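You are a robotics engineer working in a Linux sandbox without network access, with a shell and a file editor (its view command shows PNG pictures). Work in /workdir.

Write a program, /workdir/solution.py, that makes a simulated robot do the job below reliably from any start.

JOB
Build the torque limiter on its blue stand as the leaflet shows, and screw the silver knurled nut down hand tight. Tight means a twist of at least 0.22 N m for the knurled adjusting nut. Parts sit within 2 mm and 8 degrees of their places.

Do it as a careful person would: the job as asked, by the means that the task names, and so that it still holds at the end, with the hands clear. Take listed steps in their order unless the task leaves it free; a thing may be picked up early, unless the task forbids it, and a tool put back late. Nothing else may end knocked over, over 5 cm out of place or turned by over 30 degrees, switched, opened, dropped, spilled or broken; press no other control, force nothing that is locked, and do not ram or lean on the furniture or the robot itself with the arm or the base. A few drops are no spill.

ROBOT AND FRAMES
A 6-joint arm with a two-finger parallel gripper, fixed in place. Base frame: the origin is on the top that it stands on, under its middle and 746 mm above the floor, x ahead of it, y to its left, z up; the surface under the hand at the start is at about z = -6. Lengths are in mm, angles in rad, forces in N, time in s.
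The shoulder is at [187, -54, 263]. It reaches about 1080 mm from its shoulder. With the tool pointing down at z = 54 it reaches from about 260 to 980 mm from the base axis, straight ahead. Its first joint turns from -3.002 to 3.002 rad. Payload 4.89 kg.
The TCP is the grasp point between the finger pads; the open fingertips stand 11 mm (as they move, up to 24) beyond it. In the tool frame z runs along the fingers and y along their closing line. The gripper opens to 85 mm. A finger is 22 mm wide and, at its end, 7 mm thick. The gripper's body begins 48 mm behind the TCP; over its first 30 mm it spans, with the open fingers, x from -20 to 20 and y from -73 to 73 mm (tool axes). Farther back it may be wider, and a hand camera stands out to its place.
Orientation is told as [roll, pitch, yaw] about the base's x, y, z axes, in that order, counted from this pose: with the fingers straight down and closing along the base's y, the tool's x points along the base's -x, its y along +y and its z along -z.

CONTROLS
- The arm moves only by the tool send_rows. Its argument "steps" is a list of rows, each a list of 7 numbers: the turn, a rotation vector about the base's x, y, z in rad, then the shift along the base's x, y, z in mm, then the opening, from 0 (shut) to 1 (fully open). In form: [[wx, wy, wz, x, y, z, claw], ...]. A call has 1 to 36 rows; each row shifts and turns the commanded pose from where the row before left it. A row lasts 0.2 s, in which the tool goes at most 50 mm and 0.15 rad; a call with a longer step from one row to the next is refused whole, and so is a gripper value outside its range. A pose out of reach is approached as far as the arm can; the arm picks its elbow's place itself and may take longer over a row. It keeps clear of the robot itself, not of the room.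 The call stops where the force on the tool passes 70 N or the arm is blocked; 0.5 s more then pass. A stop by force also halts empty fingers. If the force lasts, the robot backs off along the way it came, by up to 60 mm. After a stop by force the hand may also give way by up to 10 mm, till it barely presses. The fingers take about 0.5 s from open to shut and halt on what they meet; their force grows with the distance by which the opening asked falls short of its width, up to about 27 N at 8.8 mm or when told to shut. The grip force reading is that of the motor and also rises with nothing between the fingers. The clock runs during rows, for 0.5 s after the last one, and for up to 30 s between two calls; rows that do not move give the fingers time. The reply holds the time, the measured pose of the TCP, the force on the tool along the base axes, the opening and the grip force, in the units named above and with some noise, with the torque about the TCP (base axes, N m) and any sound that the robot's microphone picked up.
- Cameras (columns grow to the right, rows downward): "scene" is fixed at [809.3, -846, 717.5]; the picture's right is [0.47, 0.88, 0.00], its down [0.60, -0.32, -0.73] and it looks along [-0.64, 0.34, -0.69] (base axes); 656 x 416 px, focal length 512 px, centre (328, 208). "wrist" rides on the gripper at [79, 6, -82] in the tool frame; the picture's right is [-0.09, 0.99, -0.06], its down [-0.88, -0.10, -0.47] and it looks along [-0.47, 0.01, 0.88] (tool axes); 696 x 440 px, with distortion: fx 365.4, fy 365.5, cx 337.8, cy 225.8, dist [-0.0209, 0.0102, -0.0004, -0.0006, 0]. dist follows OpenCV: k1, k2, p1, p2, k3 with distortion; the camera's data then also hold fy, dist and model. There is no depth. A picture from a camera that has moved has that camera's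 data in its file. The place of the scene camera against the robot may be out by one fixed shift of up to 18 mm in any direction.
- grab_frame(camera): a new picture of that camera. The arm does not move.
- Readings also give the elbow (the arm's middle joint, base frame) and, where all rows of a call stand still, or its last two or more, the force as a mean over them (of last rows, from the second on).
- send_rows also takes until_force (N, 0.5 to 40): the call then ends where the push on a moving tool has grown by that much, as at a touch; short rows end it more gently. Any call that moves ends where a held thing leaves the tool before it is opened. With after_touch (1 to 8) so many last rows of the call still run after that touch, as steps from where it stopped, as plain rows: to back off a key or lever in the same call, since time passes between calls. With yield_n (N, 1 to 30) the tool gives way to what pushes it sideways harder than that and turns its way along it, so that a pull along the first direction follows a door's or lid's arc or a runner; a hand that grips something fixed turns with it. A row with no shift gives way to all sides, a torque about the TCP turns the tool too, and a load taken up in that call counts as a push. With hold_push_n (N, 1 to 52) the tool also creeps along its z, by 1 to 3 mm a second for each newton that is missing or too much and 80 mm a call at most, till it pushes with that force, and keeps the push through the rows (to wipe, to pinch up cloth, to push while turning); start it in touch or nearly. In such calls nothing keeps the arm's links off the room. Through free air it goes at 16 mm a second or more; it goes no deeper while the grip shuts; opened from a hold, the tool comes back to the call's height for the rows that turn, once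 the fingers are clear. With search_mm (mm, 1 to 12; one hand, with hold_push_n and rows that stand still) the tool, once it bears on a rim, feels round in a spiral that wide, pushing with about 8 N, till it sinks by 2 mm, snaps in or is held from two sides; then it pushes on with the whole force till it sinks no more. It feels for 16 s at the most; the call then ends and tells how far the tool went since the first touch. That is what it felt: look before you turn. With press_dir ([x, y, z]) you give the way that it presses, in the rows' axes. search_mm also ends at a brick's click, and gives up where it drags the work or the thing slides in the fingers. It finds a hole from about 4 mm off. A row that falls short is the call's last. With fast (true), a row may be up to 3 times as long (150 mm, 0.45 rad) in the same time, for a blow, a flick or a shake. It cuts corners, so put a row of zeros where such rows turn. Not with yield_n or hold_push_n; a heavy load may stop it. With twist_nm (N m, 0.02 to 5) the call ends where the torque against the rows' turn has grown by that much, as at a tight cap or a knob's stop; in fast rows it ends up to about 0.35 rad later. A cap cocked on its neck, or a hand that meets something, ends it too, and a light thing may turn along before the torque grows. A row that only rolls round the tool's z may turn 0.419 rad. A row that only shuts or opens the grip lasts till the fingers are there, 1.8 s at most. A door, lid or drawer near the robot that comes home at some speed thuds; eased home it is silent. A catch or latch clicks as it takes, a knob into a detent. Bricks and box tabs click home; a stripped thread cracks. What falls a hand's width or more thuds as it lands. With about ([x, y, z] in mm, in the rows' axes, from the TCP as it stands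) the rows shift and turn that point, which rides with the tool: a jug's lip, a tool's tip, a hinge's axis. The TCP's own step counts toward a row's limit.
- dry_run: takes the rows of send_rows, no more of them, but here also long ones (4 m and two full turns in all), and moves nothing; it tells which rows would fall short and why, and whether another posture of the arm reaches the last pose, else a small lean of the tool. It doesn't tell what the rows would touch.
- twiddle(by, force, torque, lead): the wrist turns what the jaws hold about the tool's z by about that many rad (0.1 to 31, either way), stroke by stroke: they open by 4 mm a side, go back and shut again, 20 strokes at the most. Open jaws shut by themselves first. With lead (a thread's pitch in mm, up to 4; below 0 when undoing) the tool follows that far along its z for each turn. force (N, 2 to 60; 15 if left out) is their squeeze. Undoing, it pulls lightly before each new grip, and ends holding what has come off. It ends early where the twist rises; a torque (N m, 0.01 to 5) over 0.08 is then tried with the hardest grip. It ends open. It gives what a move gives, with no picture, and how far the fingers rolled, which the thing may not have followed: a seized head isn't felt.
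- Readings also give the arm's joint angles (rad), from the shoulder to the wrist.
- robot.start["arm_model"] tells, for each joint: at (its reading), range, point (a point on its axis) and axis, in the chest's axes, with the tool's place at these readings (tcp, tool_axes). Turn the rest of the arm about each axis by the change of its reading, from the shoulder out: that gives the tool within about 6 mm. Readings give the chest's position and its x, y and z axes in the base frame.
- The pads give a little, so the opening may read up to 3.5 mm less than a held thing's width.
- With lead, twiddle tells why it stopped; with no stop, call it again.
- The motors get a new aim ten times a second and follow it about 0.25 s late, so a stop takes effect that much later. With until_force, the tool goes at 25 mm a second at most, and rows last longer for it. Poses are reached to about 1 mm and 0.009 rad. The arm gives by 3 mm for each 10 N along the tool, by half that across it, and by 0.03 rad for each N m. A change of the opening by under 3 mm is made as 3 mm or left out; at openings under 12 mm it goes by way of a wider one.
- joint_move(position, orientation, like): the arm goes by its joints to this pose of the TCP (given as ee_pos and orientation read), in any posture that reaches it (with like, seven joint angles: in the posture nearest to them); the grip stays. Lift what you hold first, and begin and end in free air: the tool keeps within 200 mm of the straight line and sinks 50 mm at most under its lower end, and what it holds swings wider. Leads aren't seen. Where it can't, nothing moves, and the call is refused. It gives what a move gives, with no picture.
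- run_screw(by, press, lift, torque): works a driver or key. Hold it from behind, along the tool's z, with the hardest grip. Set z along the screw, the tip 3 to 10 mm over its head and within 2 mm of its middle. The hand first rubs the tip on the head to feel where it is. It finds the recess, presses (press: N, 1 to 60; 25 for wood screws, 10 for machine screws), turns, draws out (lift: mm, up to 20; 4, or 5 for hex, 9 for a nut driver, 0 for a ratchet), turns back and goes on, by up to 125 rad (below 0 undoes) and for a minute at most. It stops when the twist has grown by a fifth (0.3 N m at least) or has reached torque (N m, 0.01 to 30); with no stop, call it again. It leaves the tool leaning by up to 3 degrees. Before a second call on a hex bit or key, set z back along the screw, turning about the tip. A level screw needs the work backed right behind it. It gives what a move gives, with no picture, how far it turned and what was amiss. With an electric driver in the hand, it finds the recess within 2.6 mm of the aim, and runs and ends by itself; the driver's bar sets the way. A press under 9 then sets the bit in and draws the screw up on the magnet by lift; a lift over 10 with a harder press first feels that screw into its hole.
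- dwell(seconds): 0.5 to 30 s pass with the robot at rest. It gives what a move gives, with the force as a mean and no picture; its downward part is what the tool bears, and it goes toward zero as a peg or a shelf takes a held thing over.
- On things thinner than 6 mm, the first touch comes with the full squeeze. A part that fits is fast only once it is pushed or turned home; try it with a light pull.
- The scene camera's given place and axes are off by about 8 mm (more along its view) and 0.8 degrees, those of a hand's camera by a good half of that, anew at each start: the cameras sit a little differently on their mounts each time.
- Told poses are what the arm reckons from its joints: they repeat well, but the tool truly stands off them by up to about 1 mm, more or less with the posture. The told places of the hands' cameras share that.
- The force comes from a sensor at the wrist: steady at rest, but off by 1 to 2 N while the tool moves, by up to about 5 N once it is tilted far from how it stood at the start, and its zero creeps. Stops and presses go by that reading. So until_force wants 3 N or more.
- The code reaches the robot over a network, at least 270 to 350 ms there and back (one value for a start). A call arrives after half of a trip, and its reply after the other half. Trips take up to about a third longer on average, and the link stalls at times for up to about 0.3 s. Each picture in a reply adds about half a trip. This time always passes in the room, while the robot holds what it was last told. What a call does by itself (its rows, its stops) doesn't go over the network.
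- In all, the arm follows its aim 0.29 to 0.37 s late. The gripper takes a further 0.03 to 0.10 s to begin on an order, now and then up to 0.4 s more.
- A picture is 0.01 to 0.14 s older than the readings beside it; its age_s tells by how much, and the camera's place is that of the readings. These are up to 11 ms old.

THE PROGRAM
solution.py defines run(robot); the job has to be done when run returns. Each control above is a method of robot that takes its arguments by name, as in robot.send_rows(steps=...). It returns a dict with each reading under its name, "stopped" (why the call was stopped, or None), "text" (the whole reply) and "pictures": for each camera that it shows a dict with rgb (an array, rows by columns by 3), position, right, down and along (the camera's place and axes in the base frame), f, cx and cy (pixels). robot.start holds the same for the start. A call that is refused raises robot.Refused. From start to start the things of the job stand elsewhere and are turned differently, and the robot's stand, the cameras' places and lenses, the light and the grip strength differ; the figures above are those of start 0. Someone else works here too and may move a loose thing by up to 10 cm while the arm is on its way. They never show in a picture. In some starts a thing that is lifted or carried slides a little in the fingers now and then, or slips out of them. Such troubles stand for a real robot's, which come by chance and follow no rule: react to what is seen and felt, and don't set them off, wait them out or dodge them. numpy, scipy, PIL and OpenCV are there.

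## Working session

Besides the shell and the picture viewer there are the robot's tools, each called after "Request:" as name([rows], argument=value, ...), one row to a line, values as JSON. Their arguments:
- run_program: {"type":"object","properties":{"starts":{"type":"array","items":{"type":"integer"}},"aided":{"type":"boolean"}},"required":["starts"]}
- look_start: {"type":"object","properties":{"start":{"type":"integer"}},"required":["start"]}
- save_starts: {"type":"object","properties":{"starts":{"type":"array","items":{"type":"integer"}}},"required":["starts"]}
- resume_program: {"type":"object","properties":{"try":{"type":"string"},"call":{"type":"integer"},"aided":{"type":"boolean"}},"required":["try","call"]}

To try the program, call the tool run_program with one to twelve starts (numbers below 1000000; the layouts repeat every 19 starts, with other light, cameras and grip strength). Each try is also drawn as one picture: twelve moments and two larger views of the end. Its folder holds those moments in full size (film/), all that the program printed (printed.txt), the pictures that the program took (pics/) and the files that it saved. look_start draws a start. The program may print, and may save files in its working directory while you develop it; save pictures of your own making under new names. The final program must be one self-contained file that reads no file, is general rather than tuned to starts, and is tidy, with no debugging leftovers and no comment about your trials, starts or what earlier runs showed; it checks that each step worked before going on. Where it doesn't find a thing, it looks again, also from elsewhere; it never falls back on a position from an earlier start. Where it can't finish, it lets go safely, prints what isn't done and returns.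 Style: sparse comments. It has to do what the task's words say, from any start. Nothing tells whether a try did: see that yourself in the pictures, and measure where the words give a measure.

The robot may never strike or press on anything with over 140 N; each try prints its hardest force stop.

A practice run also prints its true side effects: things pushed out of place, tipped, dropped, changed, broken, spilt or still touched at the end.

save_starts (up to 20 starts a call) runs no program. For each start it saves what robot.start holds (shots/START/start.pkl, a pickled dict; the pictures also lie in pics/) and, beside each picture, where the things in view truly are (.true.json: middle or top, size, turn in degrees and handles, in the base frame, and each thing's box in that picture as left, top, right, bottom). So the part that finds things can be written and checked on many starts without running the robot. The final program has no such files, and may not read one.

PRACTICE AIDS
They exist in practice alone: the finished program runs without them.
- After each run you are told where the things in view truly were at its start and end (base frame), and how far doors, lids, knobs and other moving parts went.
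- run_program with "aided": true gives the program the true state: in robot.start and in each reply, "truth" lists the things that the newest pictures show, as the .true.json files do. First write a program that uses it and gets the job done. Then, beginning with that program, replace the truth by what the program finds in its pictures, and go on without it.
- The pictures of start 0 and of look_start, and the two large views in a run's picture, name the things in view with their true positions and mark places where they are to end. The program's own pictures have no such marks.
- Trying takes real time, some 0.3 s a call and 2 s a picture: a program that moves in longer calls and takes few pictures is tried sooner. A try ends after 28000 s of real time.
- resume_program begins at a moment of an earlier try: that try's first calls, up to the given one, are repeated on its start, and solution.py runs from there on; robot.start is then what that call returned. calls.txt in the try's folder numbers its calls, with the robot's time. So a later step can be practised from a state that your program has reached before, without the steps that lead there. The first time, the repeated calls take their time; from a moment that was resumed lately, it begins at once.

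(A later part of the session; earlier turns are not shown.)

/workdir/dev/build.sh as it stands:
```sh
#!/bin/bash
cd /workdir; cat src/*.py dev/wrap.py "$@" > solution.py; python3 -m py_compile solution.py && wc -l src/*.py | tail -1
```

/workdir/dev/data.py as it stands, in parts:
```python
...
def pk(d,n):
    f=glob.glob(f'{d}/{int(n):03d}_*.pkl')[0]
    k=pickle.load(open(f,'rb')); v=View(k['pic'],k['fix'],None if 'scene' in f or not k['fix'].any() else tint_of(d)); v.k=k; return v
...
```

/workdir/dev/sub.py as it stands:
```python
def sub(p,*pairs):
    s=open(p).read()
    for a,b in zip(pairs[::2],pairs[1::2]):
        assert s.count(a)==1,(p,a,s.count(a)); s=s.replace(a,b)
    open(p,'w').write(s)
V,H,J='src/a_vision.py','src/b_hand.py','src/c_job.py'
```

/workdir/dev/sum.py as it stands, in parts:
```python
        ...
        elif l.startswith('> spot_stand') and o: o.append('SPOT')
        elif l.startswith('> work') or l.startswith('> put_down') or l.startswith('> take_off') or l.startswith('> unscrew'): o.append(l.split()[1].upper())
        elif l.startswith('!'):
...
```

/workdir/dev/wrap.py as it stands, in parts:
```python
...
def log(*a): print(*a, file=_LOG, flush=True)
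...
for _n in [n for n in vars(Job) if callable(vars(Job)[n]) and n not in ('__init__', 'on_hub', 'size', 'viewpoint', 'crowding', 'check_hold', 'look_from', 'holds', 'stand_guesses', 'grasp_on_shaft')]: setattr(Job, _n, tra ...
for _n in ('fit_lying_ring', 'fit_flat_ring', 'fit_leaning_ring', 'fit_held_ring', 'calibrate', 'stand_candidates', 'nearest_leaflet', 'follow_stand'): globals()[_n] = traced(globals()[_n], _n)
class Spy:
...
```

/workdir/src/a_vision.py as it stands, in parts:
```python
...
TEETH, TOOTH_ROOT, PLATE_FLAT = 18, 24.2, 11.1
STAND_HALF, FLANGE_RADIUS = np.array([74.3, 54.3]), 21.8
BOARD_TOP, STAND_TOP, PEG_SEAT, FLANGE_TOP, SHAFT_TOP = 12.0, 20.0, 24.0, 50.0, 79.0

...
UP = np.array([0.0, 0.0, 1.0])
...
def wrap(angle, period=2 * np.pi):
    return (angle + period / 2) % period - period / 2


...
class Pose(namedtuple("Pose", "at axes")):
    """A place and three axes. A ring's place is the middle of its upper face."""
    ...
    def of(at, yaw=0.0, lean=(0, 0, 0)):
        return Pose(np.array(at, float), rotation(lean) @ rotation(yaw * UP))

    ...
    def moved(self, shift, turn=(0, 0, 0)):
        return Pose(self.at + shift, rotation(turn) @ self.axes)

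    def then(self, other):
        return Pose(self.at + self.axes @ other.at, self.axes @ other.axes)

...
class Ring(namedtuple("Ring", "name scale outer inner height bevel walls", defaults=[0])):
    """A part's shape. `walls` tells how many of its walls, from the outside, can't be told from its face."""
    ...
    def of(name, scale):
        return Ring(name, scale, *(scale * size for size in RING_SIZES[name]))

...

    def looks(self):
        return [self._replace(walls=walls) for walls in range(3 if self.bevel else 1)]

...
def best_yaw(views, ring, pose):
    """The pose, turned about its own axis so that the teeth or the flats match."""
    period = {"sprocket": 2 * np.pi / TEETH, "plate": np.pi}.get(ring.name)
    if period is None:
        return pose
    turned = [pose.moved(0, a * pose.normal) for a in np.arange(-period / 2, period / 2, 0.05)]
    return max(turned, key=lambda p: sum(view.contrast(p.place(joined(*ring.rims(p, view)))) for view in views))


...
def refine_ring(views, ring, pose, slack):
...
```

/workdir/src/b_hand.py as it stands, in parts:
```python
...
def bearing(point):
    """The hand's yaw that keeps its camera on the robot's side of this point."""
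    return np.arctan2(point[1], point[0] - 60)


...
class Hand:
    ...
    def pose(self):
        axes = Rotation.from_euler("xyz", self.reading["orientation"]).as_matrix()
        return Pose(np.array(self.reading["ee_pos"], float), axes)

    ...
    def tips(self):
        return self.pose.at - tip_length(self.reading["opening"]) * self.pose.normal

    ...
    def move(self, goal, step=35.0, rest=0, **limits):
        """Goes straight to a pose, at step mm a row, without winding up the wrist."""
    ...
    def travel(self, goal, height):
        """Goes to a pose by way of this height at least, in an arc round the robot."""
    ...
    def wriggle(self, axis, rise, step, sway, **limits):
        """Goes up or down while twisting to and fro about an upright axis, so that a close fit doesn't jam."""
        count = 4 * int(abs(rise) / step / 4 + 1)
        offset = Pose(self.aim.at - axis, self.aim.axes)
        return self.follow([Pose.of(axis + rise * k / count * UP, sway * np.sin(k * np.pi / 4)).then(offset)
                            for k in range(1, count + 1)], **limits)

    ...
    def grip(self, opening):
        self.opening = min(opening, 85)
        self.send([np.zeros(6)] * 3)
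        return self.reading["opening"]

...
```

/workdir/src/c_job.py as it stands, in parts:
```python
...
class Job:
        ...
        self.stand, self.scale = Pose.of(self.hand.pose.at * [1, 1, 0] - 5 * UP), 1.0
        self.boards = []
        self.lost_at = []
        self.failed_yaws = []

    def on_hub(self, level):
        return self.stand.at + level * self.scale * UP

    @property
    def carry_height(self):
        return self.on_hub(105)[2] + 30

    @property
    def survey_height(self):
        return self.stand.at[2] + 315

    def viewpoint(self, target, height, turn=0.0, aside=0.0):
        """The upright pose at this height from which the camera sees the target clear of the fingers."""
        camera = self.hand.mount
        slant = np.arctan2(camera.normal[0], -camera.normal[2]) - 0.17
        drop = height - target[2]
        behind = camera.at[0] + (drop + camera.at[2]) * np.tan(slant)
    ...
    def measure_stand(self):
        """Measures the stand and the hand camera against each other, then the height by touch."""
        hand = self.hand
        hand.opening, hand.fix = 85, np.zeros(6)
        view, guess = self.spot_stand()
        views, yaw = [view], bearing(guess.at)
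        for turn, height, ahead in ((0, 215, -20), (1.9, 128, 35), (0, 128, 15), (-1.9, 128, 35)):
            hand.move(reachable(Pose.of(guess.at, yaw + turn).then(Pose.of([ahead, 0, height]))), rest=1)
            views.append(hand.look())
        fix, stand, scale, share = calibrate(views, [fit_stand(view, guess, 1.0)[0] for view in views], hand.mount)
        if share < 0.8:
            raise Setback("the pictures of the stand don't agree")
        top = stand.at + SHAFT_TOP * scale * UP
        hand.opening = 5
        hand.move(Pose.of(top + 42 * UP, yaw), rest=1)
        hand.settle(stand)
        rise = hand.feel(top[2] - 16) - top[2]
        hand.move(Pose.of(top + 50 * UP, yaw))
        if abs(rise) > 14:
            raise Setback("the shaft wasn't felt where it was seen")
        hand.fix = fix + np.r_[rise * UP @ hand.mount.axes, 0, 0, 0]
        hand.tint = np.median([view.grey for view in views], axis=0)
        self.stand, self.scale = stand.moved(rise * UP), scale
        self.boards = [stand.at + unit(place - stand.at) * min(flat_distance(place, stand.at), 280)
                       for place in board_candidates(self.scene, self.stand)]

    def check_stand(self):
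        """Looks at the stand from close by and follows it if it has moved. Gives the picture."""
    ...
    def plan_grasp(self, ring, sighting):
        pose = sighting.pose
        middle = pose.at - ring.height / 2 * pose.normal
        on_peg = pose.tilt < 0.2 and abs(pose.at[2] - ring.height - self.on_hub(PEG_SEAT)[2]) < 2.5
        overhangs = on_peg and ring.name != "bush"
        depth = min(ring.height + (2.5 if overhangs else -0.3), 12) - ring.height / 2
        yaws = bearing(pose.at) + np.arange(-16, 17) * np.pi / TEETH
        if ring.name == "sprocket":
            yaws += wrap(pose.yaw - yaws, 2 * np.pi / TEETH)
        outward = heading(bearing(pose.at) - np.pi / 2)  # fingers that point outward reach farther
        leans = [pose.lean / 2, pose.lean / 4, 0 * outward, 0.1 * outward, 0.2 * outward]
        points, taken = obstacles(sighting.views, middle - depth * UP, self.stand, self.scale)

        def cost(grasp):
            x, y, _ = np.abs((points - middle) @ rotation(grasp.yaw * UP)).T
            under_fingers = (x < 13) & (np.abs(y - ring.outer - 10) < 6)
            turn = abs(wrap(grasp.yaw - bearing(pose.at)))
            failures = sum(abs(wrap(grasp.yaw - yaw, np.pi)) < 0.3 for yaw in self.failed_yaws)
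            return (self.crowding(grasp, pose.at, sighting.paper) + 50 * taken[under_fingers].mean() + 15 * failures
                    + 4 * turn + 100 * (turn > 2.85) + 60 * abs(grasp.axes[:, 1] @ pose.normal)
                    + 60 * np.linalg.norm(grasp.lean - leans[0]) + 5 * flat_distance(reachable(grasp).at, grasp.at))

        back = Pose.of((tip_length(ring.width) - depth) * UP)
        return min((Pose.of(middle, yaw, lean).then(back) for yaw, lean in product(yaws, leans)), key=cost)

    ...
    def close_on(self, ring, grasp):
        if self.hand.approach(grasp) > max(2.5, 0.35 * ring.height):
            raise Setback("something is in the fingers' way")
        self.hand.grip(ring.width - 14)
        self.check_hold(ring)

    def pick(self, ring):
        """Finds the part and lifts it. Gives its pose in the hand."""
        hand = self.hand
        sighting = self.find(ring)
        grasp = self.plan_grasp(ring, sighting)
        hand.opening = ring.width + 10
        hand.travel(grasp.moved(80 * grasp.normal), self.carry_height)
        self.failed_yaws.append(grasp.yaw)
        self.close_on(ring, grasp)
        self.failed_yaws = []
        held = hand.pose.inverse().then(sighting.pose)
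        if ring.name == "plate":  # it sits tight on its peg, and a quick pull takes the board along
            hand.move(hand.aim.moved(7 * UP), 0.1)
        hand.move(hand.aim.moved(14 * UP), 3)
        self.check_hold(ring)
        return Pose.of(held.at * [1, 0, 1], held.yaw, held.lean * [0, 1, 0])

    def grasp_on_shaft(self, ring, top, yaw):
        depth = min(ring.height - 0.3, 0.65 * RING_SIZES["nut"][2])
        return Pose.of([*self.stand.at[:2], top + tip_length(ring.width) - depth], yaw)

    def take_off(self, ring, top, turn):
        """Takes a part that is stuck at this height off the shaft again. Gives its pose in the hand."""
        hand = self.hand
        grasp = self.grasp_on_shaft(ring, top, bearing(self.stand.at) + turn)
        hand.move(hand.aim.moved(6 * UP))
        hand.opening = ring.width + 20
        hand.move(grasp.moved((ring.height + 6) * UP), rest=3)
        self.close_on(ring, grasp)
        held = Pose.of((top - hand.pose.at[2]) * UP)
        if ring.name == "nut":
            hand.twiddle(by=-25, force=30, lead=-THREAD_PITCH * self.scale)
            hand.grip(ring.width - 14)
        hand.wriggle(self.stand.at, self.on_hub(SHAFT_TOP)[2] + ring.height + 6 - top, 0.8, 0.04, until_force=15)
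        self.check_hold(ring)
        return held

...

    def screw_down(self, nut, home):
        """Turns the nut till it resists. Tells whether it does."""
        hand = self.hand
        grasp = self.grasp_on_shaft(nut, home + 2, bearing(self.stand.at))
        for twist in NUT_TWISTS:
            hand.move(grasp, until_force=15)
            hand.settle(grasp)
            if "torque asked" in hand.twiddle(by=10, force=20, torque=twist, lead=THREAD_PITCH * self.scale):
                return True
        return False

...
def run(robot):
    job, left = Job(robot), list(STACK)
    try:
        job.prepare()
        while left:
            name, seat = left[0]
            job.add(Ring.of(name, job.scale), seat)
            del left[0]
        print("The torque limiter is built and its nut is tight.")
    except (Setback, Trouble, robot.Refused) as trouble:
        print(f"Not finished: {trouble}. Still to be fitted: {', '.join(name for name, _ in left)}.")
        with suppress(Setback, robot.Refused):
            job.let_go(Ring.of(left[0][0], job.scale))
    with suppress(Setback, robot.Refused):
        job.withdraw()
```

View /workdir/dev/m.png

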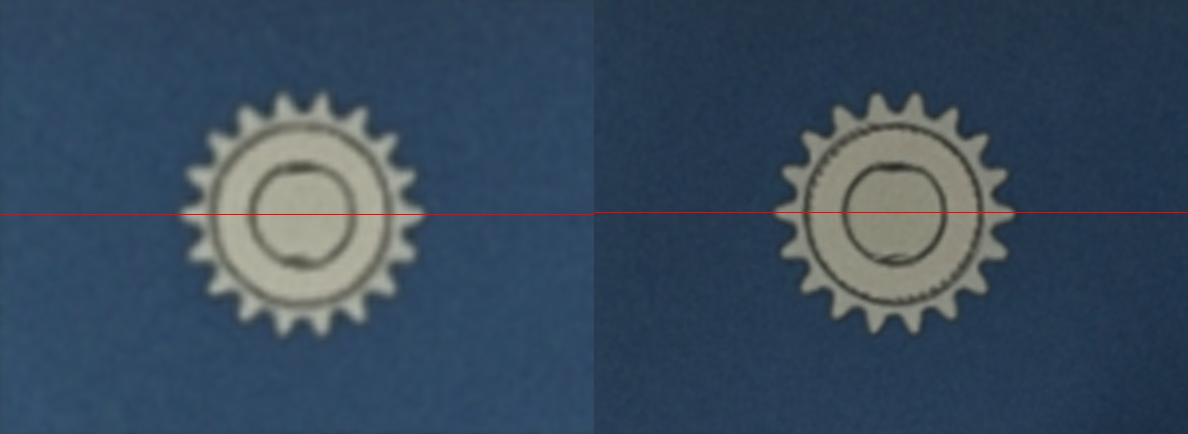

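```bash
cd /workdir && python3 - <<'E'
exec(open('dev/sub.py').read())
sub(V,
'''BOARD_TOP, STAND_TOP, PEG_SEAT, FLANGE_TOP, SHAFT_TOP = 12.0, 20.0, 24.0, 50.0, 79.0''',
'''BOARD_TOP, STAND_TOP, PEG_SEAT, FLANGE_TOP, SPROCKET_TOP, SHAFT_TOP = 12.0, 20.0, 24.0, 50.0, 60.0, 79.0''',
'''    def looks(self):''','''    @property
    def period(self):
        """The turn after which its teeth or flats repeat; None for a round part."""
        return {"sprocket": 2 * np.pi / TEETH, "plate": np.pi}.get(self.name)

    def looks(self):''',
'''    period = {"sprocket": 2 * np.pi / TEETH, "plate": np.pi}.get(ring.name)
    if period is None:
        return pose
    turned = [pose.moved(0, a * pose.normal) for a in np.arange(-period / 2, period / 2, 0.05)]
''','''    if not ring.period:
        return pose
    turned = [pose.moved(0, a * pose.normal) for a in np.arange(-ring.period / 2, ring.period / 2, 0.05)]
''')
sub(J,
'yaws += wrap(pose.yaw - yaws, 2 * np.pi / TEETH)','yaws += wrap(pose.yaw - yaws, ring.period)',
'''    def take_off(self, ring, top, turn):
        """Takes a part that is stuck at this height off the shaft again. Gives its pose in the hand."""
        hand = self.hand
        grasp = self.grasp_on_shaft(ring, top, bearing(self.stand.at) + turn)
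        hand.move(hand.aim.moved(6 * UP))
        hand.opening = ring.width + 20
        hand.move(grasp.moved((ring.height + 6) * UP), rest=3)
        self.close_on(ring, grasp)
''','''    def grip_on_shaft(self, ring, top, yaw):
        hand, grasp = self.hand, self.grasp_on_shaft(ring, top, yaw)
        hand.move(hand.aim.moved(6 * UP))
        hand.grip(ring.width + 20)
        hand.travel(grasp.moved((ring.height + 6) * UP), hand.aim.at[2])
        self.close_on(ring, grasp)

    def take_off(self, ring, top, turn):
        """Takes a part that is stuck at this height off the shaft again. Gives its pose in the hand."""
        hand = self.hand
        self.grip_on_shaft(ring, top, bearing(self.stand.at) + turn)
''',
'''        if ring.name == "plate":
            yaw += wrap(self.stand.yaw - yaw, np.pi)
''','''        if ring.period:
            yaw += wrap(self.stand.yaw - yaw, ring.period)
''',
'''        hand = self.hand
        way = self.on_hub(seat)[2] + ring.height - hand.pose.then(held).at[2]
        sway = {"plate": 0.04, "nut": 0.0}.get(ring.name, 0.14)
        hand.wriggle(self.stand.at, way - 1, 0.7, sway, until_force=9)
''','''        hand, start = self.hand, self.hand.aim
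        way = self.on_hub(seat)[2] + ring.height - 1 - hand.pose.then(held).at[2]
        if seat >= SPROCKET_TOP:  # the fingertips must not turn the sprocket
            way = max(way, self.on_hub(SPROCKET_TOP)[2] + 1.2 - hand.tips[2])
        sway = {"plate": 0.04, "nut": 0.0}.get(ring.name, 0.14)
        if hand.wriggle(self.stand.at, way, 0.7, sway, until_force=9) and ring.name == "sprocket":
            hand.move(start.moved((hand.aim.at - start.at) * UP), until_force=20)
''',
'''    def screw_down(self''','''    def set_teeth(self):
        """Makes sure that a tooth of the sprocket points along the stand, as in the leaflet's view from above."""
        hand, ring = self.hand, Ring.of("sprocket", self.scale)
        for _ in range(3):
            view, top = self.check_stand(), self.on_hub(SPROCKET_TOP)
            seen = refine_ring([view], ring, Pose(top, self.stand.axes), [1, 1, 0, 0, 0, 0.1]).pose.yaw
            miss = wrap(self.stand.yaw - seen, ring.period)
            if abs(miss) < 0.07:
                return
            with suppress(Setback):
                self.grip_on_shaft(ring, top[2], bearing(top) + wrap(seen - bearing(top), ring.period))
                hand.move(hand.aim.moved(0, miss * UP), until_force=20)
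            hand.grip(ring.width + 20)
        print("The sprocket's teeth may not point quite as in the leaflet.")

    def screw_down(self''',
'''            del left[0]
''','''            del left[0]
            if name in ("sprocket", "plate"):
                job.set_teeth()
''')
E
cat > dev/t17.py <<'E'
exec(open('/workdir/dev/data.py').read())
T={162:-147,163:160,164:-6,165:-176,166:15,167:67,168:-54,169:-179,170:67,171:-59,172:-173,173:-7,132:81,137:-39,152:-64,154:-13,155:-107,156:-26,157:159,158:110,159:72,160:-69,161:-98}
for s,t in T.items():
    d=glob.glob(f'/workdir/runs/02[13]_start{s}')[0]
    f=sorted(glob.glob(d+'/*check_stand.pkl'))[-1]; v=pk(d,f.split('/')[-1][:3]); st=Pose(*v.k['stand']); sc=v.k['scale']; ring=Ring.of('sprocket',sc)
    fit=refine_ring([v],ring,Pose(st.at+SPROCKET_TOP*sc*UP,st.axes),[1,1,0,0,0,.1])
    print(s,'%.1f'%np.degrees(wrap(fit.pose.yaw-np.radians(t),ring.period)),(fit.pose.at-st.at)[:2].round(1),end='; ')
E
python3 dev/t17.py; sed -i "s/'fit_held_ring', 'calibrate'/'fit_held_ring', 'calibrate'/" dev/wrap.py; sed -i "s/or l.startswith('> unscrew')/or l.startswith('> grip_on_shaft')/" dev/sum.py; dev/build.sh
```

```text
162 -0.0 [ 0.1 -0.4]; 163 0.5 [0.1 0.1]; 164 -0.0 [-0.  -0.6]; 165 0.6 [ 0.4 -0.3]; 166 -0.2 [0.6 0.6]; 167 -0.1 [0.1 0.5]; 168 1.0 [-0.9  0.2]; 169 0.1 [ 0.  -0.3]; 170 -0.6 [-0.7  0.4]; 171 0.1 [-0.1 -0.9]; 172 0.2 [ 0.1 -0. ]; 173 0.2 [-0.3  0.2]; 132 0.5 [ 0.1 -0.1]; 137 0.2 [0.2 0.3]; 152 0.2 [-0.4 -0.4]; 154 -1.0 [-0.1 -0.2]; 155 -0.9 [ 0.3 -0. ]; 156 -0.2 [0.6 0.1]; 157 0.9 [-0.3 -0.3]; 158 -0.1 [-0.4  0.4]; 159 0.7 [0.3 0.4]; 160 0.2 [-0.6 -0.7]; 161 0.3 [ 0.1 -0.8];  1121 total
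```

```bash
cd /workdir && cat > dev/h_drop.py <<'E'

_H = dict(rng=None, left=None, done=set())
_carry = Job.carry
def carry(self, ring, held):
    if _H['rng'] is None: _H['rng'] = np.random.default_rng(int(abs(self.hand.robot.start['ee_pos'][0]) * 10))
    key = (ring.name, _H.get('seat'))
    _H['left'] = int(_H['rng'].choice([0, 1, 1, 1, 2, 3, 4])) if key not in _H['done'] and _H['rng'].random() < 0.6 else None
    _H['done'].add(key)
    return _carry(self, ring, held)
Job.carry = carry
_add = Job.add
def add(self, ring, seat): _H['seat'] = seat; return _add(self, ring, seat)
Job.add = add
def HOOK(robot, name, k):
    if name != 'send_rows' or _H['left'] is None: return
    if _H['left'] > 0: _H['left'] -= 1; return
    _H['left'] = None; rows = k['steps']; i = int(_H['rng'].integers(len(rows))); o = rows[0][6]
    rows += [[0.0] * 6 + [o] for _ in range(max(0, i + 5 - len(rows)))]
    for r in rows[i:i + 3]: r[6] = o + 20 / 85
    log('HOOK%d/%d' % (i, len(rows)))
E
dev/build.sh dev/h_drop.py
```

```text
 1121 total
```

Request:
run_program(starts=[174,175,176,177,178,179,180,181,182,183,184,185])

```text
start 174: the program ran to its end; ended at 887 s after 343 calls; force stops 0; side effects: none; picture: runs/024_start174/film.png
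truly, at the start (base frame, mm): limiter stand middle [113.0, 828.0, 38.0], turned -129.0 degrees; friction lining middle [-41.0, 611.0, 24.0], turned 89.0 degrees; bronze centre bush middle [148.0, 519.0, 24.0], turned -91.0 degrees; plate sprocket middle [51.0, 612.0, 25.0], turned -113.0 degrees; friction lining middle [53.0, 517.0, 24.0], turned -107.0 degrees; pressure plate middle [147.0, 614.0, 25.0], turned 125.0 degrees; knurled adjusting nut middle [232.0, 578.0, 5.0], turned -161.0 degrees; limiter leaflet middle [-225.0, 642.0, 122.0], turned 95.0 degrees; parts board middle [53.0, 565.0, 10.0], turned 91.0 degrees; wooden mallet middle [-117.0, 364.0, 26.0], turned -175.0 degrees
truly, at the end (base frame, mm): limiter stand middle [113.0, 827.0, 38.0], turned -129.0 degrees; plate sprocket middle [113.0, 827.0, 56.0], turned -109.0 degrees; friction lining middle [113.0, 827.0, 61.0], turned -113.0 degrees; pressure plate middle [113.0, 827.0, 67.0], turned 50.0 degrees; knurled adjusting nut middle [113.0, 827.0, 78.0], turned 18.0 degrees; coupling stand middle [-10.0, 1004.0, 46.0], turned 66.0 degrees; parts board middle [53.0, 565.0, 10.0], turned 91.0 degrees; limiter leaflet middle [-225.0, 642.0, 122.0], turned 95.0 degrees; new spider middle [86.0, 1196.0, 17.0], turned 97.0 degrees; upper coupling hub middle [-1.0, 1186.0, 25.0], turned 97.0 degrees
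The bush has to be taken again: it isn't between the fingers
The nut has to be taken again: it isn't between the fingers
The torque limiter is built and its nut is tight.

start 175: the program ran to its end; ended at 813 s after 314 calls; force stops 0; side effects: none; picture: runs/024_start175/film.png
truly, at the start (base frame, mm): limiter stand middle [434.0, -263.0, 42.0], turned -99.0 degrees; friction lining middle [665.0, -261.0, 28.0], turned -165.0 degrees; bronze centre bush middle [761.0, -270.0, 29.0], turned 158.0 degrees; plate sprocket middle [656.0, -355.0, 29.0], turned -25.0 degrees; friction lining middle [644.0, -452.0, 28.0], turned 0.0 degrees; pressure plate middle [751.0, -365.0, 29.0], turned -144.0 degrees; knurled adjusting nut middle [773.0, -492.0, 21.0], turned -150.0 degrees; parts board middle [703.0, -361.0, 14.0], turned 174.0 degrees
truly, at the end (base frame, mm): limiter stand middle [434.0, -262.0, 42.0], turned -99.0 degrees; friction lining middle [434.0, -262.0, 66.0], turned 179.0 degrees; plate sprocket middle [434.0, -262.0, 61.0], turned -39.0 degrees; pressure plate middle [434.0, -262.0, 71.0], turned -101.0 degrees; knurled adjusting nut middle [434.0, -262.0, 83.0], turned -102.0 degrees; coupling stand middle [255.0, -346.0, 50.0], turned -172.0 degrees; parts board middle [703.0, -360.0, 14.0], turned 174.0 degrees; limiter leaflet middle [580.0, -619.0, 126.0], turned 176.0 degrees; upper coupling hub middle [56.0, -281.0, 29.0], turned 174.0 degrees; new spider middle [64.0, -202.0, 19.0], turned 174.0 degrees
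The lining has to be taken again: it isn't between the fingers
The sprocket has to be taken again: it isn't between the fingers
The plate has to be taken again: it isn't between the fingers
The nut has to be taken again: it isn't between the fingers
The torque limiter is built and its nut is tight.

start 176: the program ran to its end; ended at 1088 s after 447 calls; force stops 0; side effects: none; picture: runs/024_start176/film.png
truly, at the start (base frame, mm): limiter stand middle [871.0, -79.0, 33.0], turned -160.0 degrees; friction lining middle [710.0, 31.0, 20.0], turned 179.0 degrees; bronze centre bush middle [619.0, -135.0, 21.0], turned -164.0 degrees; plate sprocket middle [708.0, -55.0, 21.0], turned 167.0 degrees; friction lining middle [623.0, -51.0, 20.0], turned -170.0 degrees; pressure plate middle [703.0, -139.0, 21.0], turned 21.0 degrees; knurled adjusting nut middle [893.0, -190.0, 3.0], turned -145.0 degrees; lid middle [211.0, 236.0, 153.0], turned 39.0 degrees; wooden mallet middle [466.0, 164.0, 24.0], turned 78.0 degrees; bench oil can middle [211.0, 236.0, 79.0], turned 39.0 degrees; limiter leaflet middle [764.0, 195.0, 120.0], turned -8.0 degrees
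truly, at the end (base frame, mm): limiter stand middle [870.0, -78.0, 33.0], turned -159.0 degrees; friction lining middle [870.0, -78.0, 54.0], turned 170.0 degrees; plate sprocket middle [870.0, -79.0, 49.0], turned 120.0 degrees; pressure plate middle [870.0, -78.0, 58.0], turned 20.0 degrees; knurled adjusting nut middle [870.0, -78.0, 69.0], turned 23.0 degrees; coupling stand middle [1071.0, -107.0, 47.0], turned -17.0 degrees; parts board middle [664.0, -53.0, 9.0], turned -3.0 degrees; limiter leaflet middle [764.0, 195.0, 120.0], turned -8.0 degrees
The lining has to be taken again: it isn't between the fingers
The bush has to be taken again: it isn't between the fingers
The sprocket has to be taken again: it isn't between the fingers
The sprocket has to be taken again: stopped in row 3: the held thing left the tool; the commanded pose is now the measured one
The sprocket has to be taken again: it isn't between the fingers
The nut has to be taken again: it isn't between the fingers
The torque limiter is built and its nut is tight.

start 177: the program ran to its end; ended at 1154 s after 438 calls; force stops 0; side effects: none; picture: runs/024_start177/film.png
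truly, at the start (base frame, mm): limiter stand middle [618.0, -668.0, 40.0], turned 24.0 degrees; friction lining middle [568.0, -528.0, 26.0], turned -86.0 degrees; bronze centre bush middle [359.0, -523.0, 27.0], turned -78.0 degrees; plate sprocket middle [483.0, -567.0, 27.0], turned 119.0 degrees; friction lining middle [399.0, -606.0, 26.0], turned 123.0 degrees; pressure plate middle [444.0, -483.0, 27.0], turned 163.0 degrees; knurled adjusting nut middle [646.0, -532.0, 8.0], turned 145.0 degrees
truly, at the end (base frame, mm): limiter stand middle [618.0, -668.0, 40.0], turned 25.0 degrees; friction lining middle [618.0, -668.0, 63.0], turned -110.0 degrees; plate sprocket middle [618.0, -669.0, 58.0], turned 28.0 degrees; pressure plate middle [618.0, -668.0, 68.0], turned -155.0 degrees; knurled adjusting nut middle [618.0, -668.0, 80.0], turned 133.0 degrees; coupling stand middle [774.0, -818.0, 50.0], turned -49.0 degrees; parts board middle [462.0, -524.0, 13.0], turned -64.0 degrees; limiter leaflet middle [737.0, -405.0, 129.0], turned -44.0 degrees; new spider middle [838.0, -1004.0, 18.0], turned -44.0 degrees
The bush has to be taken again: stopped in row 6: the held thing left the tool; the commanded pose is now the measured one
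The sprocket has to be taken again: it isn't between the fingers
The lining has to be taken again: it isn't between the fingers
The plate has to be taken again: stopped in row 4: the held thing left the tool; the commanded pose is now the measured one
The plate has to be taken again: it isn't between the fingers
The nut has to be taken again: it isn't between the fingers
The torque limiter is built and its nut is tight.

start 178: the program ran to its end; ended at 2592 s after 763 calls; force stops 0; side effects: none; picture: runs/024_start178/film.png
truly, at the start (base frame, mm): limiter stand middle [226.0, 462.0, 35.0], turned -113.0 degrees; friction lining middle [164.0, 634.0, 22.0], turned 75.0 degrees; bronze centre bush middle [181.0, 719.0, 23.0], turned -116.0 degrees; plate sprocket middle [251.0, 618.0, 23.0], turned 64.0 degrees; friction lining middle [267.0, 704.0, 22.0], turned -97.0 degrees; pressure plate middle [338.0, 604.0, 23.0], turned 86.0 degrees; knurled adjusting nut middle [242.0, 817.0, 5.0], turned -43.0 degrees; coupling stand middle [276.0, 273.0, 47.0], turned -81.0 degrees; parts board middle [259.0, 661.0, 10.0], turned -100.0 degrees; new spider middle [193.0, 99.0, 17.0], turned -89.0 degrees
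truly, at the end (base frame, mm): limiter stand middle [226.0, 462.0, 35.0], turned -113.0 degrees; friction lining middle [163.0, 636.0, 22.0], turned 75.0 degrees; bronze centre bush middle [255.0, 535.0, 11.0], turned 96.0 degrees; plate sprocket middle [250.0, 620.0, 23.0], turned 64.0 degrees; friction lining middle [226.0, 461.0, 48.0], turned -100.0 degrees; pressure plate middle [336.0, 606.0, 23.0], turned 86.0 degrees; knurled adjusting nut middle [242.0, 817.0, 5.0], turned -43.0 degrees; parts board middle [258.0, 663.0, 10.0], turned -100.0 degrees; limiter leaflet middle [533.0, 603.0, 132.0], turned -93.0 degrees; wooden mallet middle [490.0, 892.0, 29.0], turned 11.0 degrees
The lining has to be taken again: it isn't between the fingers
The bush has to be taken again: it isn't between the fingers
The bush has to be taken again: it isn't between the fingers
The bush has to be taken again: something is in the fingers' way
The bush has to be taken again: something is in the fingers' way
The bush has to be taken again: something is in the fingers' way
The bush has to be taken again: something is in the fingers' way
The bush has to be taken again: stopped in row 3: the held thing left the tool; the commanded pose is now the measured one
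The bush has to be taken again: it isn't between the fingers
The bush has to be taken again: something is in the fingers' way
The bush has to be taken again: the hand didn't get to its place
Not finished: the bush couldn't be put in its place. Still to be fitted: bush, sprocket, lining, plate, nut.

start 179: the program ran to its end; ended at 921 s after 354 calls; force stops 0; side effects: none; picture: runs/024_start179/film.png
truly, at the start (base frame, mm): limiter stand middle [641.0, -550.0, 32.0], turned 37.0 degrees; friction lining middle [373.0, -602.0, 18.0], turned -50.0 degrees; bronze centre bush middle [315.0, -531.0, 19.0], turned 125.0 degrees; plate sprocket middle [444.0, -546.0, 19.0], turned -66.0 degrees; friction lining middle [516.0, -486.0, 18.0], turned -57.0 degrees; pressure plate middle [386.0, -474.0, 19.0], turned -25.0 degrees; knurled adjusting nut middle [350.0, -386.0, 0.0], turned -135.0 degrees; wooden mallet middle [441.0, -164.0, 21.0], turned 93.0 degrees; bench oil can middle [251.0, 90.0, 78.0], turned 9.0 degrees
truly, at the end (base frame, mm): limiter stand middle [641.0, -550.0, 32.0], turned 37.0 degrees; plate sprocket middle [640.0, -550.0, 50.0], turned -63.0 degrees; friction lining middle [640.0, -550.0, 55.0], turned -65.0 degrees; pressure plate middle [640.0, -550.0, 60.0], turned -143.0 degrees; knurled adjusting nut middle [641.0, -550.0, 71.0], turned 130.0 degrees; coupling stand middle [812.0, -622.0, 42.0], turned -42.0 degrees; parts board middle [410.0, -510.0, 6.0], turned -52.0 degrees; limiter leaflet middle [724.0, -257.0, 115.0], turned -37.0 degrees; coupling leaflet middle [1052.0, -522.0, 115.0], turned -38.0 degrees; parts board middle [908.0, -833.0, 2.0], turned -38.0 degrees; scrap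 tray middle [1010.0, -704.0, 4.0], turned -38.0 degrees
The bush has to be taken again: it isn't between the fingers
The plate has to be taken again: it isn't between the fingers
The nut has to be taken again: it isn't between the fingers
The torque limiter is built and its nut is tight.

start 180: the program ran to its end; ended at 520 s after 219 calls; force stops 0; side effects: none; picture: runs/024_start180/film.png
truly, at the start (base frame, mm): limiter stand middle [137.0, 867.0, 33.0], turned -140.0 degrees; friction lining middle [228.0, 662.0, 20.0], turned -86.0 degrees; bronze centre bush middle [218.0, 573.0, 21.0], turned 81.0 degrees; plate sprocket middle [140.0, 674.0, 21.0], turned -93.0 degrees; friction lining middle [52.0, 685.0, 20.0], turned -83.0 degrees; pressure plate middle [128.0, 584.0, 21.0], turned 128.0 degrees; knurled adjusting nut middle [319.0, 648.0, 2.0], turned 33.0 degrees; parts board middle [134.0, 628.0, 7.0], turned 83.0 degrees
truly, at the end (base frame, mm): limiter stand middle [137.0, 867.0, 33.0], turned -140.0 degrees; friction lining middle [133.0, 981.0, -4.0], turned 56.0 degrees; bronze centre bush middle [218.0, 573.0, 21.0], turned 81.0 degrees; plate sprocket middle [140.0, 674.0, 21.0], turned -93.0 degrees; friction lining middle [52.0, 685.0, 20.0], turned -83.0 degrees; pressure plate middle [128.0, 584.0, 21.0], turned 128.0 degrees; knurled adjusting nut middle [319.0, 648.0, 2.0], turned 33.0 degrees; coupling stand middle [212.0, 1030.0, 45.0], turned 122.0 degrees; upper coupling hub middle [248.0, 1196.0, 23.0], turned 69.0 degrees; limiter leaflet middle [-114.0, 758.0, 132.0], turned 82.0 degrees; new spider middle [331.0, 1164.0, 15.0], turned 69.0 degrees; coupling leaflet middle [-53.0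, 1224.0, 132.0], turned 82.0 degrees; parts board middle [134.0, 628.0, 7.0], turned 83.0 degrees; parts board middle [306.0, 1224.0, 4.0], turned 69.0 degrees; scrap tray middle [125.0, 1282.0, 7.0], turned 82.0 degrees; cracked spider middle [374.0, 1255.0, 15.0], turned 69.0 degrees
The lining has to be taken again: it isn't between the fingers
The lining has to be taken again: it isn't between the fingers
The lining has to be taken again: it isn't between the fingers
The lining has to be taken again: something is in the fingers' way
The lining has to be taken again: something is in the fingers' way
The lining has to be taken again: something is in the fingers' way
The lining has to be taken again: something is in the fingers' way
The lining has to be taken again: something is in the fingers' way
The lining has to be taken again: something is in the fingers' way
The lining has to be taken again: something is in the fingers' way
Not finished: the lining couldn't be put in its place. Still to be fitted: lining, bush, sprocket, lining, plate, nut.

start 181: the program ran to its end; ended at 809 s after 339 calls; force stops 0; side effects: none; picture: runs/024_start181/film.png
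truly, at the start (base frame, mm): limiter stand middle [494.0, -107.0, 35.0], turned 158.0 degrees; friction lining middle [633.0, -37.0, 22.0], turned 39.0 degrees; bronze centre bush middle [701.0, 14.0, 23.0], turned 39.0 degrees; plate sprocket middle [684.0, -104.0, 23.0], turned -128.0 degrees; friction lining middle [734.0, -173.0, 22.0], turned 42.0 degrees; pressure plate middle [751.0, -53.0, 23.0], turned 70.0 degrees; knurled adjusting nut middle [617.0, -268.0, 5.0], turned 13.0 degrees; coupling stand middle [302.0, -219.0, 46.0], turned -168.0 degrees; coupling leaflet middle [242.0, -528.0, 131.0], turned -168.0 degrees; upper coupling hub middle [144.0, -250.0, 28.0], turned -168.0 degrees; new spider middle [126.0, -170.0, 17.0], turned -168.0 degrees; scrap tray middle [128.0, -381.0, 10.0], turned -168.0 degrees; limiter leaflet middle [703.0, -417.0, 131.0], turned -169.0 degrees; parts board middle [92.0, -219.0, 8.0], turned -168.0 degrees
truly, at the end (base frame, mm): limiter stand middle [493.0, -106.0, 35.0], turned 159.0 degrees; friction lining middle [493.0, -106.0, 55.0], turned 32.0 degrees; plate sprocket middle [494.0, -106.0, 51.0], turned -142.0 degrees; pressure plate middle [493.0, -106.0, 60.0], turned -20.0 degrees; knurled adjusting nut middle [493.0, -106.0, 70.0], turned 91.0 degrees; coupling stand middle [302.0, -219.0, 46.0], turned -168.0 degrees; parts board middle [718.0, -81.0, 10.0], turned -143.0 degrees; limiter leaflet middle [703.0, -417.0, 131.0], turned -169.0 degrees; upper coupling hub middle [144.0, -250.0, 28.0], turned -168.0 degrees; new spider middle [126.0, -170.0, 17.0], turned -168.0 degrees
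The bush has to be taken again: it isn't between the fingers
The sprocket has to be taken again: it isn't between the fingers
The plate has to be taken again: stopped in row 24: the held thing left the tool; the commanded pose is now the measured one
The nut has to be taken again: it isn't between the fingers
The torque limiter is built and its nut is tight.

start 182: the program ran to its end; ended at 767 s after 339 calls; force stops 0; side effects: none; picture: runs/024_start182/film.png
truly, at the start (base frame, mm): limiter stand middle [571.0, -236.0, 35.0], turned 67.0 degrees; friction lining middle [719.0, -135.0, 21.0], turned 16.0 degrees; bronze centre bush middle [808.0, -131.0, 22.0], turned 0.0 degrees; plate sprocket middle [721.0, -222.0, 22.0], turned 172.0 degrees; friction lining middle [724.0, -315.0, 21.0], turned 156.0 degrees; pressure plate middle [811.0, -220.0, 22.0], turned 19.0 degrees; knurled adjusting nut middle [909.0, -219.0, 3.0], turned 101.0 degrees; coupling stand middle [374.0, -281.0, 44.0], turned 176.0 degrees; limiter leaflet middle [731.0, -494.0, 130.0], turned -173.0 degrees; coupling leaflet middle [259.0, -571.0, 130.0], turned -174.0 degrees; upper coupling hub middle [193.0, -285.0, 26.0], turned -174.0 degrees; new spider middle [184.0, -202.0, 15.0], turned -174.0 degrees; scrap tray middle [161.0, -412.0, 8.0], turned -174.0 degrees; parts board middle [766.0, -222.0, 9.0], turned -178.0 degrees; parts board middle [144.0, -248.0, 5.0], turned -174.0 degrees
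truly, at the end (base frame, mm): limiter stand middle [571.0, -236.0, 35.0], turned 67.0 degrees; friction lining middle [571.0, -236.0, 57.0], turned -4.0 degrees; plate sprocket middle [571.0, -237.0, 52.0], turned 167.0 degrees; pressure plate middle [571.0, -236.0, 62.0], turned -113.0 degrees; knurled adjusting nut middle [795.0, -242.0, 23.0], turned 59.0 degrees; parts board middle [761.0, -226.0, 9.0], turned -178.0 degrees; limiter leaflet middle [731.0, -494.0, 130.0], turned -173.0 degrees; coupling stand middle [374.0, -281.0, 44.0], turned 176.0 degrees; wooden mallet middle [1028.0, -396.0, 25.0], turned -67.0 degrees
The sprocket has to be taken again: it isn't between the fingers
The lining has to be taken again: it isn't between the fingers
The plate has to be taken again: it isn't between the fingers
The plate has to be taken again: it isn't between the fingers
The nut has to be taken again: stopped in row 7: the held thing left the tool; the commanded pose is now the measured one
Not finished: 1.2352941176470589 is not a number from 0 to 1. Still to be fitted: nut.

start 183: the program ran to its end; ended at 815 s after 365 calls; force stops 0; side effects: none; picture: runs/024_start183/film.png
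truly, at the start (base frame, mm): limiter stand middle [471.0, -107.0, 31.0], turned -40.0 degrees; friction lining middle [672.0, -191.0, 18.0], turned 170.0 degrees; bronze centre bush middle [767.0, -22.0, 19.0], turned 171.0 degrees; plate sprocket middle [676.0, -106.0, 19.0], turned 18.0 degrees; friction lining middle [764.0, -110.0, 18.0], turned 175.0 degrees; pressure plate middle [680.0, -19.0, 19.0], turned -149.0 degrees; knurled adjusting nut middle [546.0, -317.0, 1.0], turned 96.0 degrees; coupling stand middle [298.0, -268.0, 44.0], turned 175.0 degrees; parts board middle [720.0, -107.0, 6.0], turned 178.0 degrees
truly, at the end (base frame, mm): limiter stand middle [470.0, -106.0, 31.0], turned -40.0 degrees; plate sprocket middle [470.0, -107.0, 48.0], turned 20.0 degrees; friction lining middle [470.0, -107.0, 53.0], turned 170.0 degrees; pressure plate middle [470.0, -107.0, 58.0], turned 140.0 degrees; knurled adjusting nut middle [470.0, -106.0, 68.0], turned 23.0 degrees; coupling stand middle [298.0, -268.0, 44.0], turned 175.0 degrees; parts board middle [720.0, -107.0, 6.0], turned 178.0 degrees; limiter leaflet middle [664.0, -461.0, 122.0], turned -168.0 degrees; new spider middle [103.0, -198.0, 13.0], turned -171.0 degrees
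The lining has to be taken again: it isn't between the fingers
The bush has to be taken again: it isn't between the fingers
The bush has to be taken again: something is in the fingers' way
The sprocket has to be taken again: it isn't between the fingers
The lining has to be taken again: it isn't between the fingers
The torque limiter is built and its nut is tight.

start 184: the program ran to its end; ended at 836 s after 344 calls; force stops 0; side effects: none; picture: runs/024_start184/film.png
truly, at the start (base frame, mm): limiter stand middle [542.0, -157.0, 38.0], turned -26.0 degrees; friction lining middle [692.0, -31.0, 24.0], turned 14.0 degrees; bronze centre bush middle [787.0, -7.0, 25.0], turned -163.0 degrees; plate sprocket middle [716.0, -123.0, 25.0], turned -161.0 degrees; friction lining middle [809.0, -101.0, 24.0], turned 7.0 degrees; pressure plate middle [738.0, -221.0, 25.0], turned 52.0 degrees; knurled adjusting nut middle [828.0, 18.0, 17.0], turned 90.0 degrees
truly, at the end (base frame, mm): limiter stand middle [541.0, -157.0, 38.0], turned -26.0 degrees; friction lining middle [541.0, -157.0, 63.0], turned -1.0 degrees; plate sprocket middle [541.0, -157.0, 57.0], turned 173.0 degrees; pressure plate middle [541.0, -157.0, 68.0], turned -27.0 degrees; knurled adjusting nut middle [541.0, -157.0, 80.0], turned 21.0 degrees; coupling stand middle [340.0, -197.0, 44.0], turned -172.0 degrees; parts board middle [763.0, -112.0, 10.0], turned -166.0 degrees; limiter leaflet middle [721.0, -401.0, 134.0], turned -169.0 degrees; upper coupling hub middle [180.0, -235.0, 24.0], turned -168.0 degrees; new spider middle [165.0, -158.0, 15.0], turned -168.0 degrees
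The sprocket has to be taken again: it isn't between the fingers
The plate has to be taken again: it isn't between the fingers
The nut has to be taken again: it isn't between the fingers
The torque limiter is built and its nut is tight.

start 185: the program ran to its end; ended at 551 s after 290 calls; force stops 0; side effects: none; picture: runs/024_start185/film.png
truly, at the start (base frame, mm): limiter stand middle [878.0, 127.0, 32.0], turned -79.0 degrees; friction lining middle [711.0, -132.0, 18.0], turned -11.0 degrees; bronze centre bush middle [617.0, -132.0, 19.0], turned -177.0 degrees; plate sprocket middle [712.0, -38.0, 19.0], turned 2.0 degrees; friction lining middle [618.0, -38.0, 18.0], turned 11.0 degrees; pressure plate middle [711.0, 55.0, 19.0], turned 57.0 degrees; knurled adjusting nut middle [551.0, 54.0, 3.0], turned -17.0 degrees; lid middle [197.0, 312.0, 139.0], turned 37.0 degrees; wooden mallet middle [407.0, 162.0, 23.0], turned 81.0 degrees; bench oil can middle [197.0, 312.0, 69.0], turned 37.0 degrees; limiter leaflet middle [732.0, 324.0, 115.0], turned 15.0 degrees
truly, at the end (base frame, mm): limiter stand middle [878.0, 127.0, 32.0], turned -79.0 degrees; friction lining middle [878.0, 127.0, 45.0], turned -1.0 degrees; bronze centre bush middle [1071.0, 165.0, -6.0], turned -156.0 degrees; plate sprocket middle [712.0, -38.0, 19.0], turned 2.0 degrees; friction lining middle [618.0, -38.0, 18.0], turned 11.0 degrees; pressure plate middle [711.0, 55.0, 19.0], turned 57.0 degrees; knurled adjusting nut middle [551.0, 54.0, 3.0], turned -17.0 degrees; coupling stand middle [1054.0, 83.0, 42.0], turned 7.0 degrees; upper coupling hub middle [1228.0, 121.0, 22.0], turned 9.0 degrees; coupling leaflet middle [1149.0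, 400.0, 115.0], turned 9.0 degrees; new spider middle [1243.0, 32.0, 12.0], turned 9.0 degrees; scrap tray middle [1256.0, 247.0, 3.0], turned 9.0 degrees; limiter leaflet middle [732.0, 324.0, 115.0], turned 15.0 degrees; parts board middle [1283.0, 84.0, 2.0], turned 9.0 degrees; parts board middle [665.0, -38.0, 5.0], turned 0.0 degrees
The lining has to be taken again: it isn't between the fingers
The bush has to be taken again: it isn't between the fingers
The bush has to be taken again: the hand didn't get to its place
The bush has to be taken again: the hand didn't get to its place
The bush has to be taken again: the hand didn't get to its place
The bush has to be taken again: the hand didn't get to its place
The bush has to be taken again: the hand didn't get to its place
The bush has to be taken again: the hand didn't get to its place
The bush has to be taken again: the hand didn't get to its place
The bush has to be taken again: the hand didn't get to its place
The bush has to be taken again: the hand didn't get to its place
Not finished: the bush couldn't be put in its place. Still to be fitted: bush, sprocket, lining, plate, nut.
```

```bash
cd /workdir && python3 dev/sum.py 024 | sed 's/S\[[^]]*\]//g; s/"it isn.t between the fingers")/X/g; s/"something is in the fingers. way")/WAY/g; s/"the hand didn.t get to its place")/REACH/g; s/the held thing left the tool/LEFT/g; s/!!//g' | cut -c1-640
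```

```text
174 L3 cal1.06,0.99 | lin i 85 h96 L0.5 E-0.1 | bus i 95 T1 HOOK5/11 THUD carry:X E-4.0 i i i i 92 h91 L0.6 E-0.8 | spr i 70 h63 L-1.3 E-0.3 | lin i 76 h96 L3.6 E-0.3 | pla i 81 h87 L1.0 E-0.2 | nut i 100 HOOK0/10 THUD carry:X E-4.2 i 98 h68 L5.4 tw tw tw! E-0.6 915s
175 L4 cal1.05,0.94 | lin i 92  h93 HOOK2/7 put_on:X  E-0.6 | bus i 75  h92(-2.2 -0.1 -0.5 p-0) L-0.0 E-0.9 | spr i 79  h74 HOOK2/7 put_on:X  E-0.5  | lin i 90  h91 L17.3 E-0.3 | pla i 87 HOOK2/10 THUD carry:X E-3.7 i 93 h80 L-0.3 E-0.5 | nut i 97 HOOK1/6 carry:X E-4.1 i 82 T2 h63(4.5 0.1 -3.1 p8) L1.3 tw tw tw tw! E-0.3 853s
176 L5 cal0.95,0.96 | lin i 87 HOOK5/10 carry:X E-3.5 i 99 h96 L-0.3 E0.1 | bus i 86 HOOK1/6 carry:X E-4.1 i i i i i 88 h90 L1.2 E-0.8 | spr i 78 HOOK1/7 THUD carry:X E-4.1 i 76 T18 THUD check_stand:'row 3: LEFT i 75 T22 close_on:X i 75 T20 h81(0.7 -0.0 0.0 p7) L0.7 E-0.1 | lin i 86 h95 L1.8 E-0.1 | pla i 88 h86 L2.0 E-0.2 | nut i 93 HOOK0/5 THUD carry:X E-4.0 i 95 h80(0.9 0.1 -6.5 p1) L4.6 tw tw tw! E-0.4 1044s
177 L6 cal1.03,0.98 | lin i 96 h94 L2.7 E-0.2 | bus i 90 check_stand:'row 6: LEFT i i i i i i 98 h95 L0.9 E-0.5 | spr i 87 HOOK1/6 carry:X E-3.7 i 94 T21 h74(0.1 0.1 0.1 p-11) L-1.7 E-0.1 | lin i 91 HOOK1/7 THUD carry:X E-4.0 i 96 T21 h95(-0.1 0.2 -0.3 p10) L0.3 E-0.4 | pla i 86 THUD check_stand:'row 4: LEFT HOOK2/7 i 96 pick:X i 96 h86(-0.5 0.2 -3.1 p-1) L-0.9 E-0.2 | nut i 100 h80 HOOK0/5 put_on:X E5.3 TAKE_OFF GRIP_ON_SHAFT tw h83(0.1 0.2 -2.8 p0) L5.4 tw tw tw! E-0.2 1194s
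178 L7 cal0.97,0.97 | lin i 88 h93 HOOK2/7 put_on:X E-0.3 | bus i 84 HOOK1/6 carry:X E-3.3 i i i i i 59 close_on:X i i i i i i i i 65 T60 close_on:WAY i 67 T64 close_on:WAY i i i i i i i i i i i i i i i i i i i i i i i 69 T59 close_on:WAY i i i i i i i i i i i i i i i i i i i i i i i i i 70 T59 close_on:WAY i i i i 56 close_on:'row 3: LEFT i 58 close_on:X i i i i i 63 T60 close_on:WAY i 67 T69 close_on:REACH add:"the bush couldn't be put in its place") 2100s
179 L8 cal1.02,0.97 | lin i 82 h92 L1.9 E0.2 | bus i 92 HOOK5/12 carry:X E-3.6 i 81 T33 h85(-0.2 -0.2 0.8 p13) L1.0 E-0.7 | spr i 80 h71 L-0.5 E-0.1 | lin i 84 h92 L6.0 E-0.0 | pla i 91 HOOK7/12 carry:X E-3.4 i 90 T26 h87(0.6 -0.1 -0.3 p-13) L-1.8 E-0.2 | nut i 99 h77 HOOK0/5 put_on:X E4.6 TAKE_OFF GRIP_ON_SHAFT tw h81(-0.2 -0.2 -2.2 p0) L4.9 tw tw tw! E-0.4 1020s
180 L9 cal1.00,0.95 | lin i 90 HOOK2/7 carry:X E-3.9 i 91 close_on:X i 94 close_on:X i 92 close_on:WAY i 93 close_on:WAY i 94 close_on:WAY i 91 close_on:WAY i 93 close_on:WAY i 92 close_on:WAY i 94 close_on:WAY add:"the lining couldn't be put in its place") 446s
181 L10 cal0.93,0.97 | lin i 89 h91 L1.4 E-0.1 | bus i 84 HOOK0/5 carry:X E-3.7 i 83 h92 L1.5 E-1.0 | spr i 85 h84 HOOK2/7 put_on:X E-0.4 | lin i 89 h91 L6.5 E-0.5 | pla i 94 T5 pick:'row 24: LEFT i 86 h83(0.1 -0.2 2.1 p1) L3.7 E-0.4 | nut i 99 HOOK2/7 carry:X E-4.4 i 99 h91 L6.4 tw tw tw! E-0.2 940s
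182 L11 cal1.00,0.98 | lin i 92 h89 L1.7 E-0.1 | bus i 81 h92 L-0.4 E-1.0 | spr i 83 HOOK4/9 carry:X E-4.5 i 89 h73 L0.0 E-0.2 | lin i 92 HOOK0/5 carry:X E-4.0 i 92 h91 L3.7 E-0.1 | pla i 87 HOOK3/8 THUD carry:X E-3.8 i 71 close_on:X i 83 T16 h81(0.5 0.7 -1.2 p-16) L-0.3 E-0.2 | nut i 100 check_stand:'row 7: LEFT HOOK0/5 779s
183 L12 cal0.96,0.98 | lin i 90 h91 HOOK2/7 put_on:X E-0.3 | bus i 91 HOOK3/9 carry:X E-3.7 i 92 close_on:WAY i 93 h94 L0.5 E-0.8 | spr i 91 h86 HOOK0/5 put_on:X E-0.3 GRIP_ON_SHAFT | lin i 93 HOOK1/8 THUD carry:X E-3.9 i 86 h92 L1.9 E-0.3 | pla i 91 h78 L0.3 E-0.4 | nut i 100 h92 HOOK3/8 L11.7 tw tw tw! E-0.2 905s
184 L13 cal1.07,0.97 | lin i 90 h93 L0.3 E-0.5 | bus i 85 h93 L-0.6 E-1.0 | spr i 88 HOOK2/7 carry:X E-3.8 i 92 h81 L0.8 E-0.4 | lin i 92 h93 L3.7 E-0.5 | pla i 86 h85 HOOK11/16 put_on:X E-0.6 | nut i 100 HOOK1/6 carry:X E-3.5 i i 100 T33 h97(0.0 -0.1 0.2 p16) L6.7 tw tw tw! E-0.4 846s
185 L14 cal1.05,0.99 | lin i 96 HOOK3/11 THUD carry:X E-3.4 i 94 T20 h96(0.0 -0.1 0.0 p9) L-0.0 E-0.1 | bus i 93 HOOK0/5 carry:X E-3.6 i 98 close_on:REACH i 98 close_on:REACH i 98 close_on:REACH i 97 close_on:REACH i 98 close_on:REACH i 97 close_on:REACH i 98 close_on:REACH i 98 close_on:REACH i 98 close_on:REACH add:"the bush couldn't be put in its place") 489s
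```

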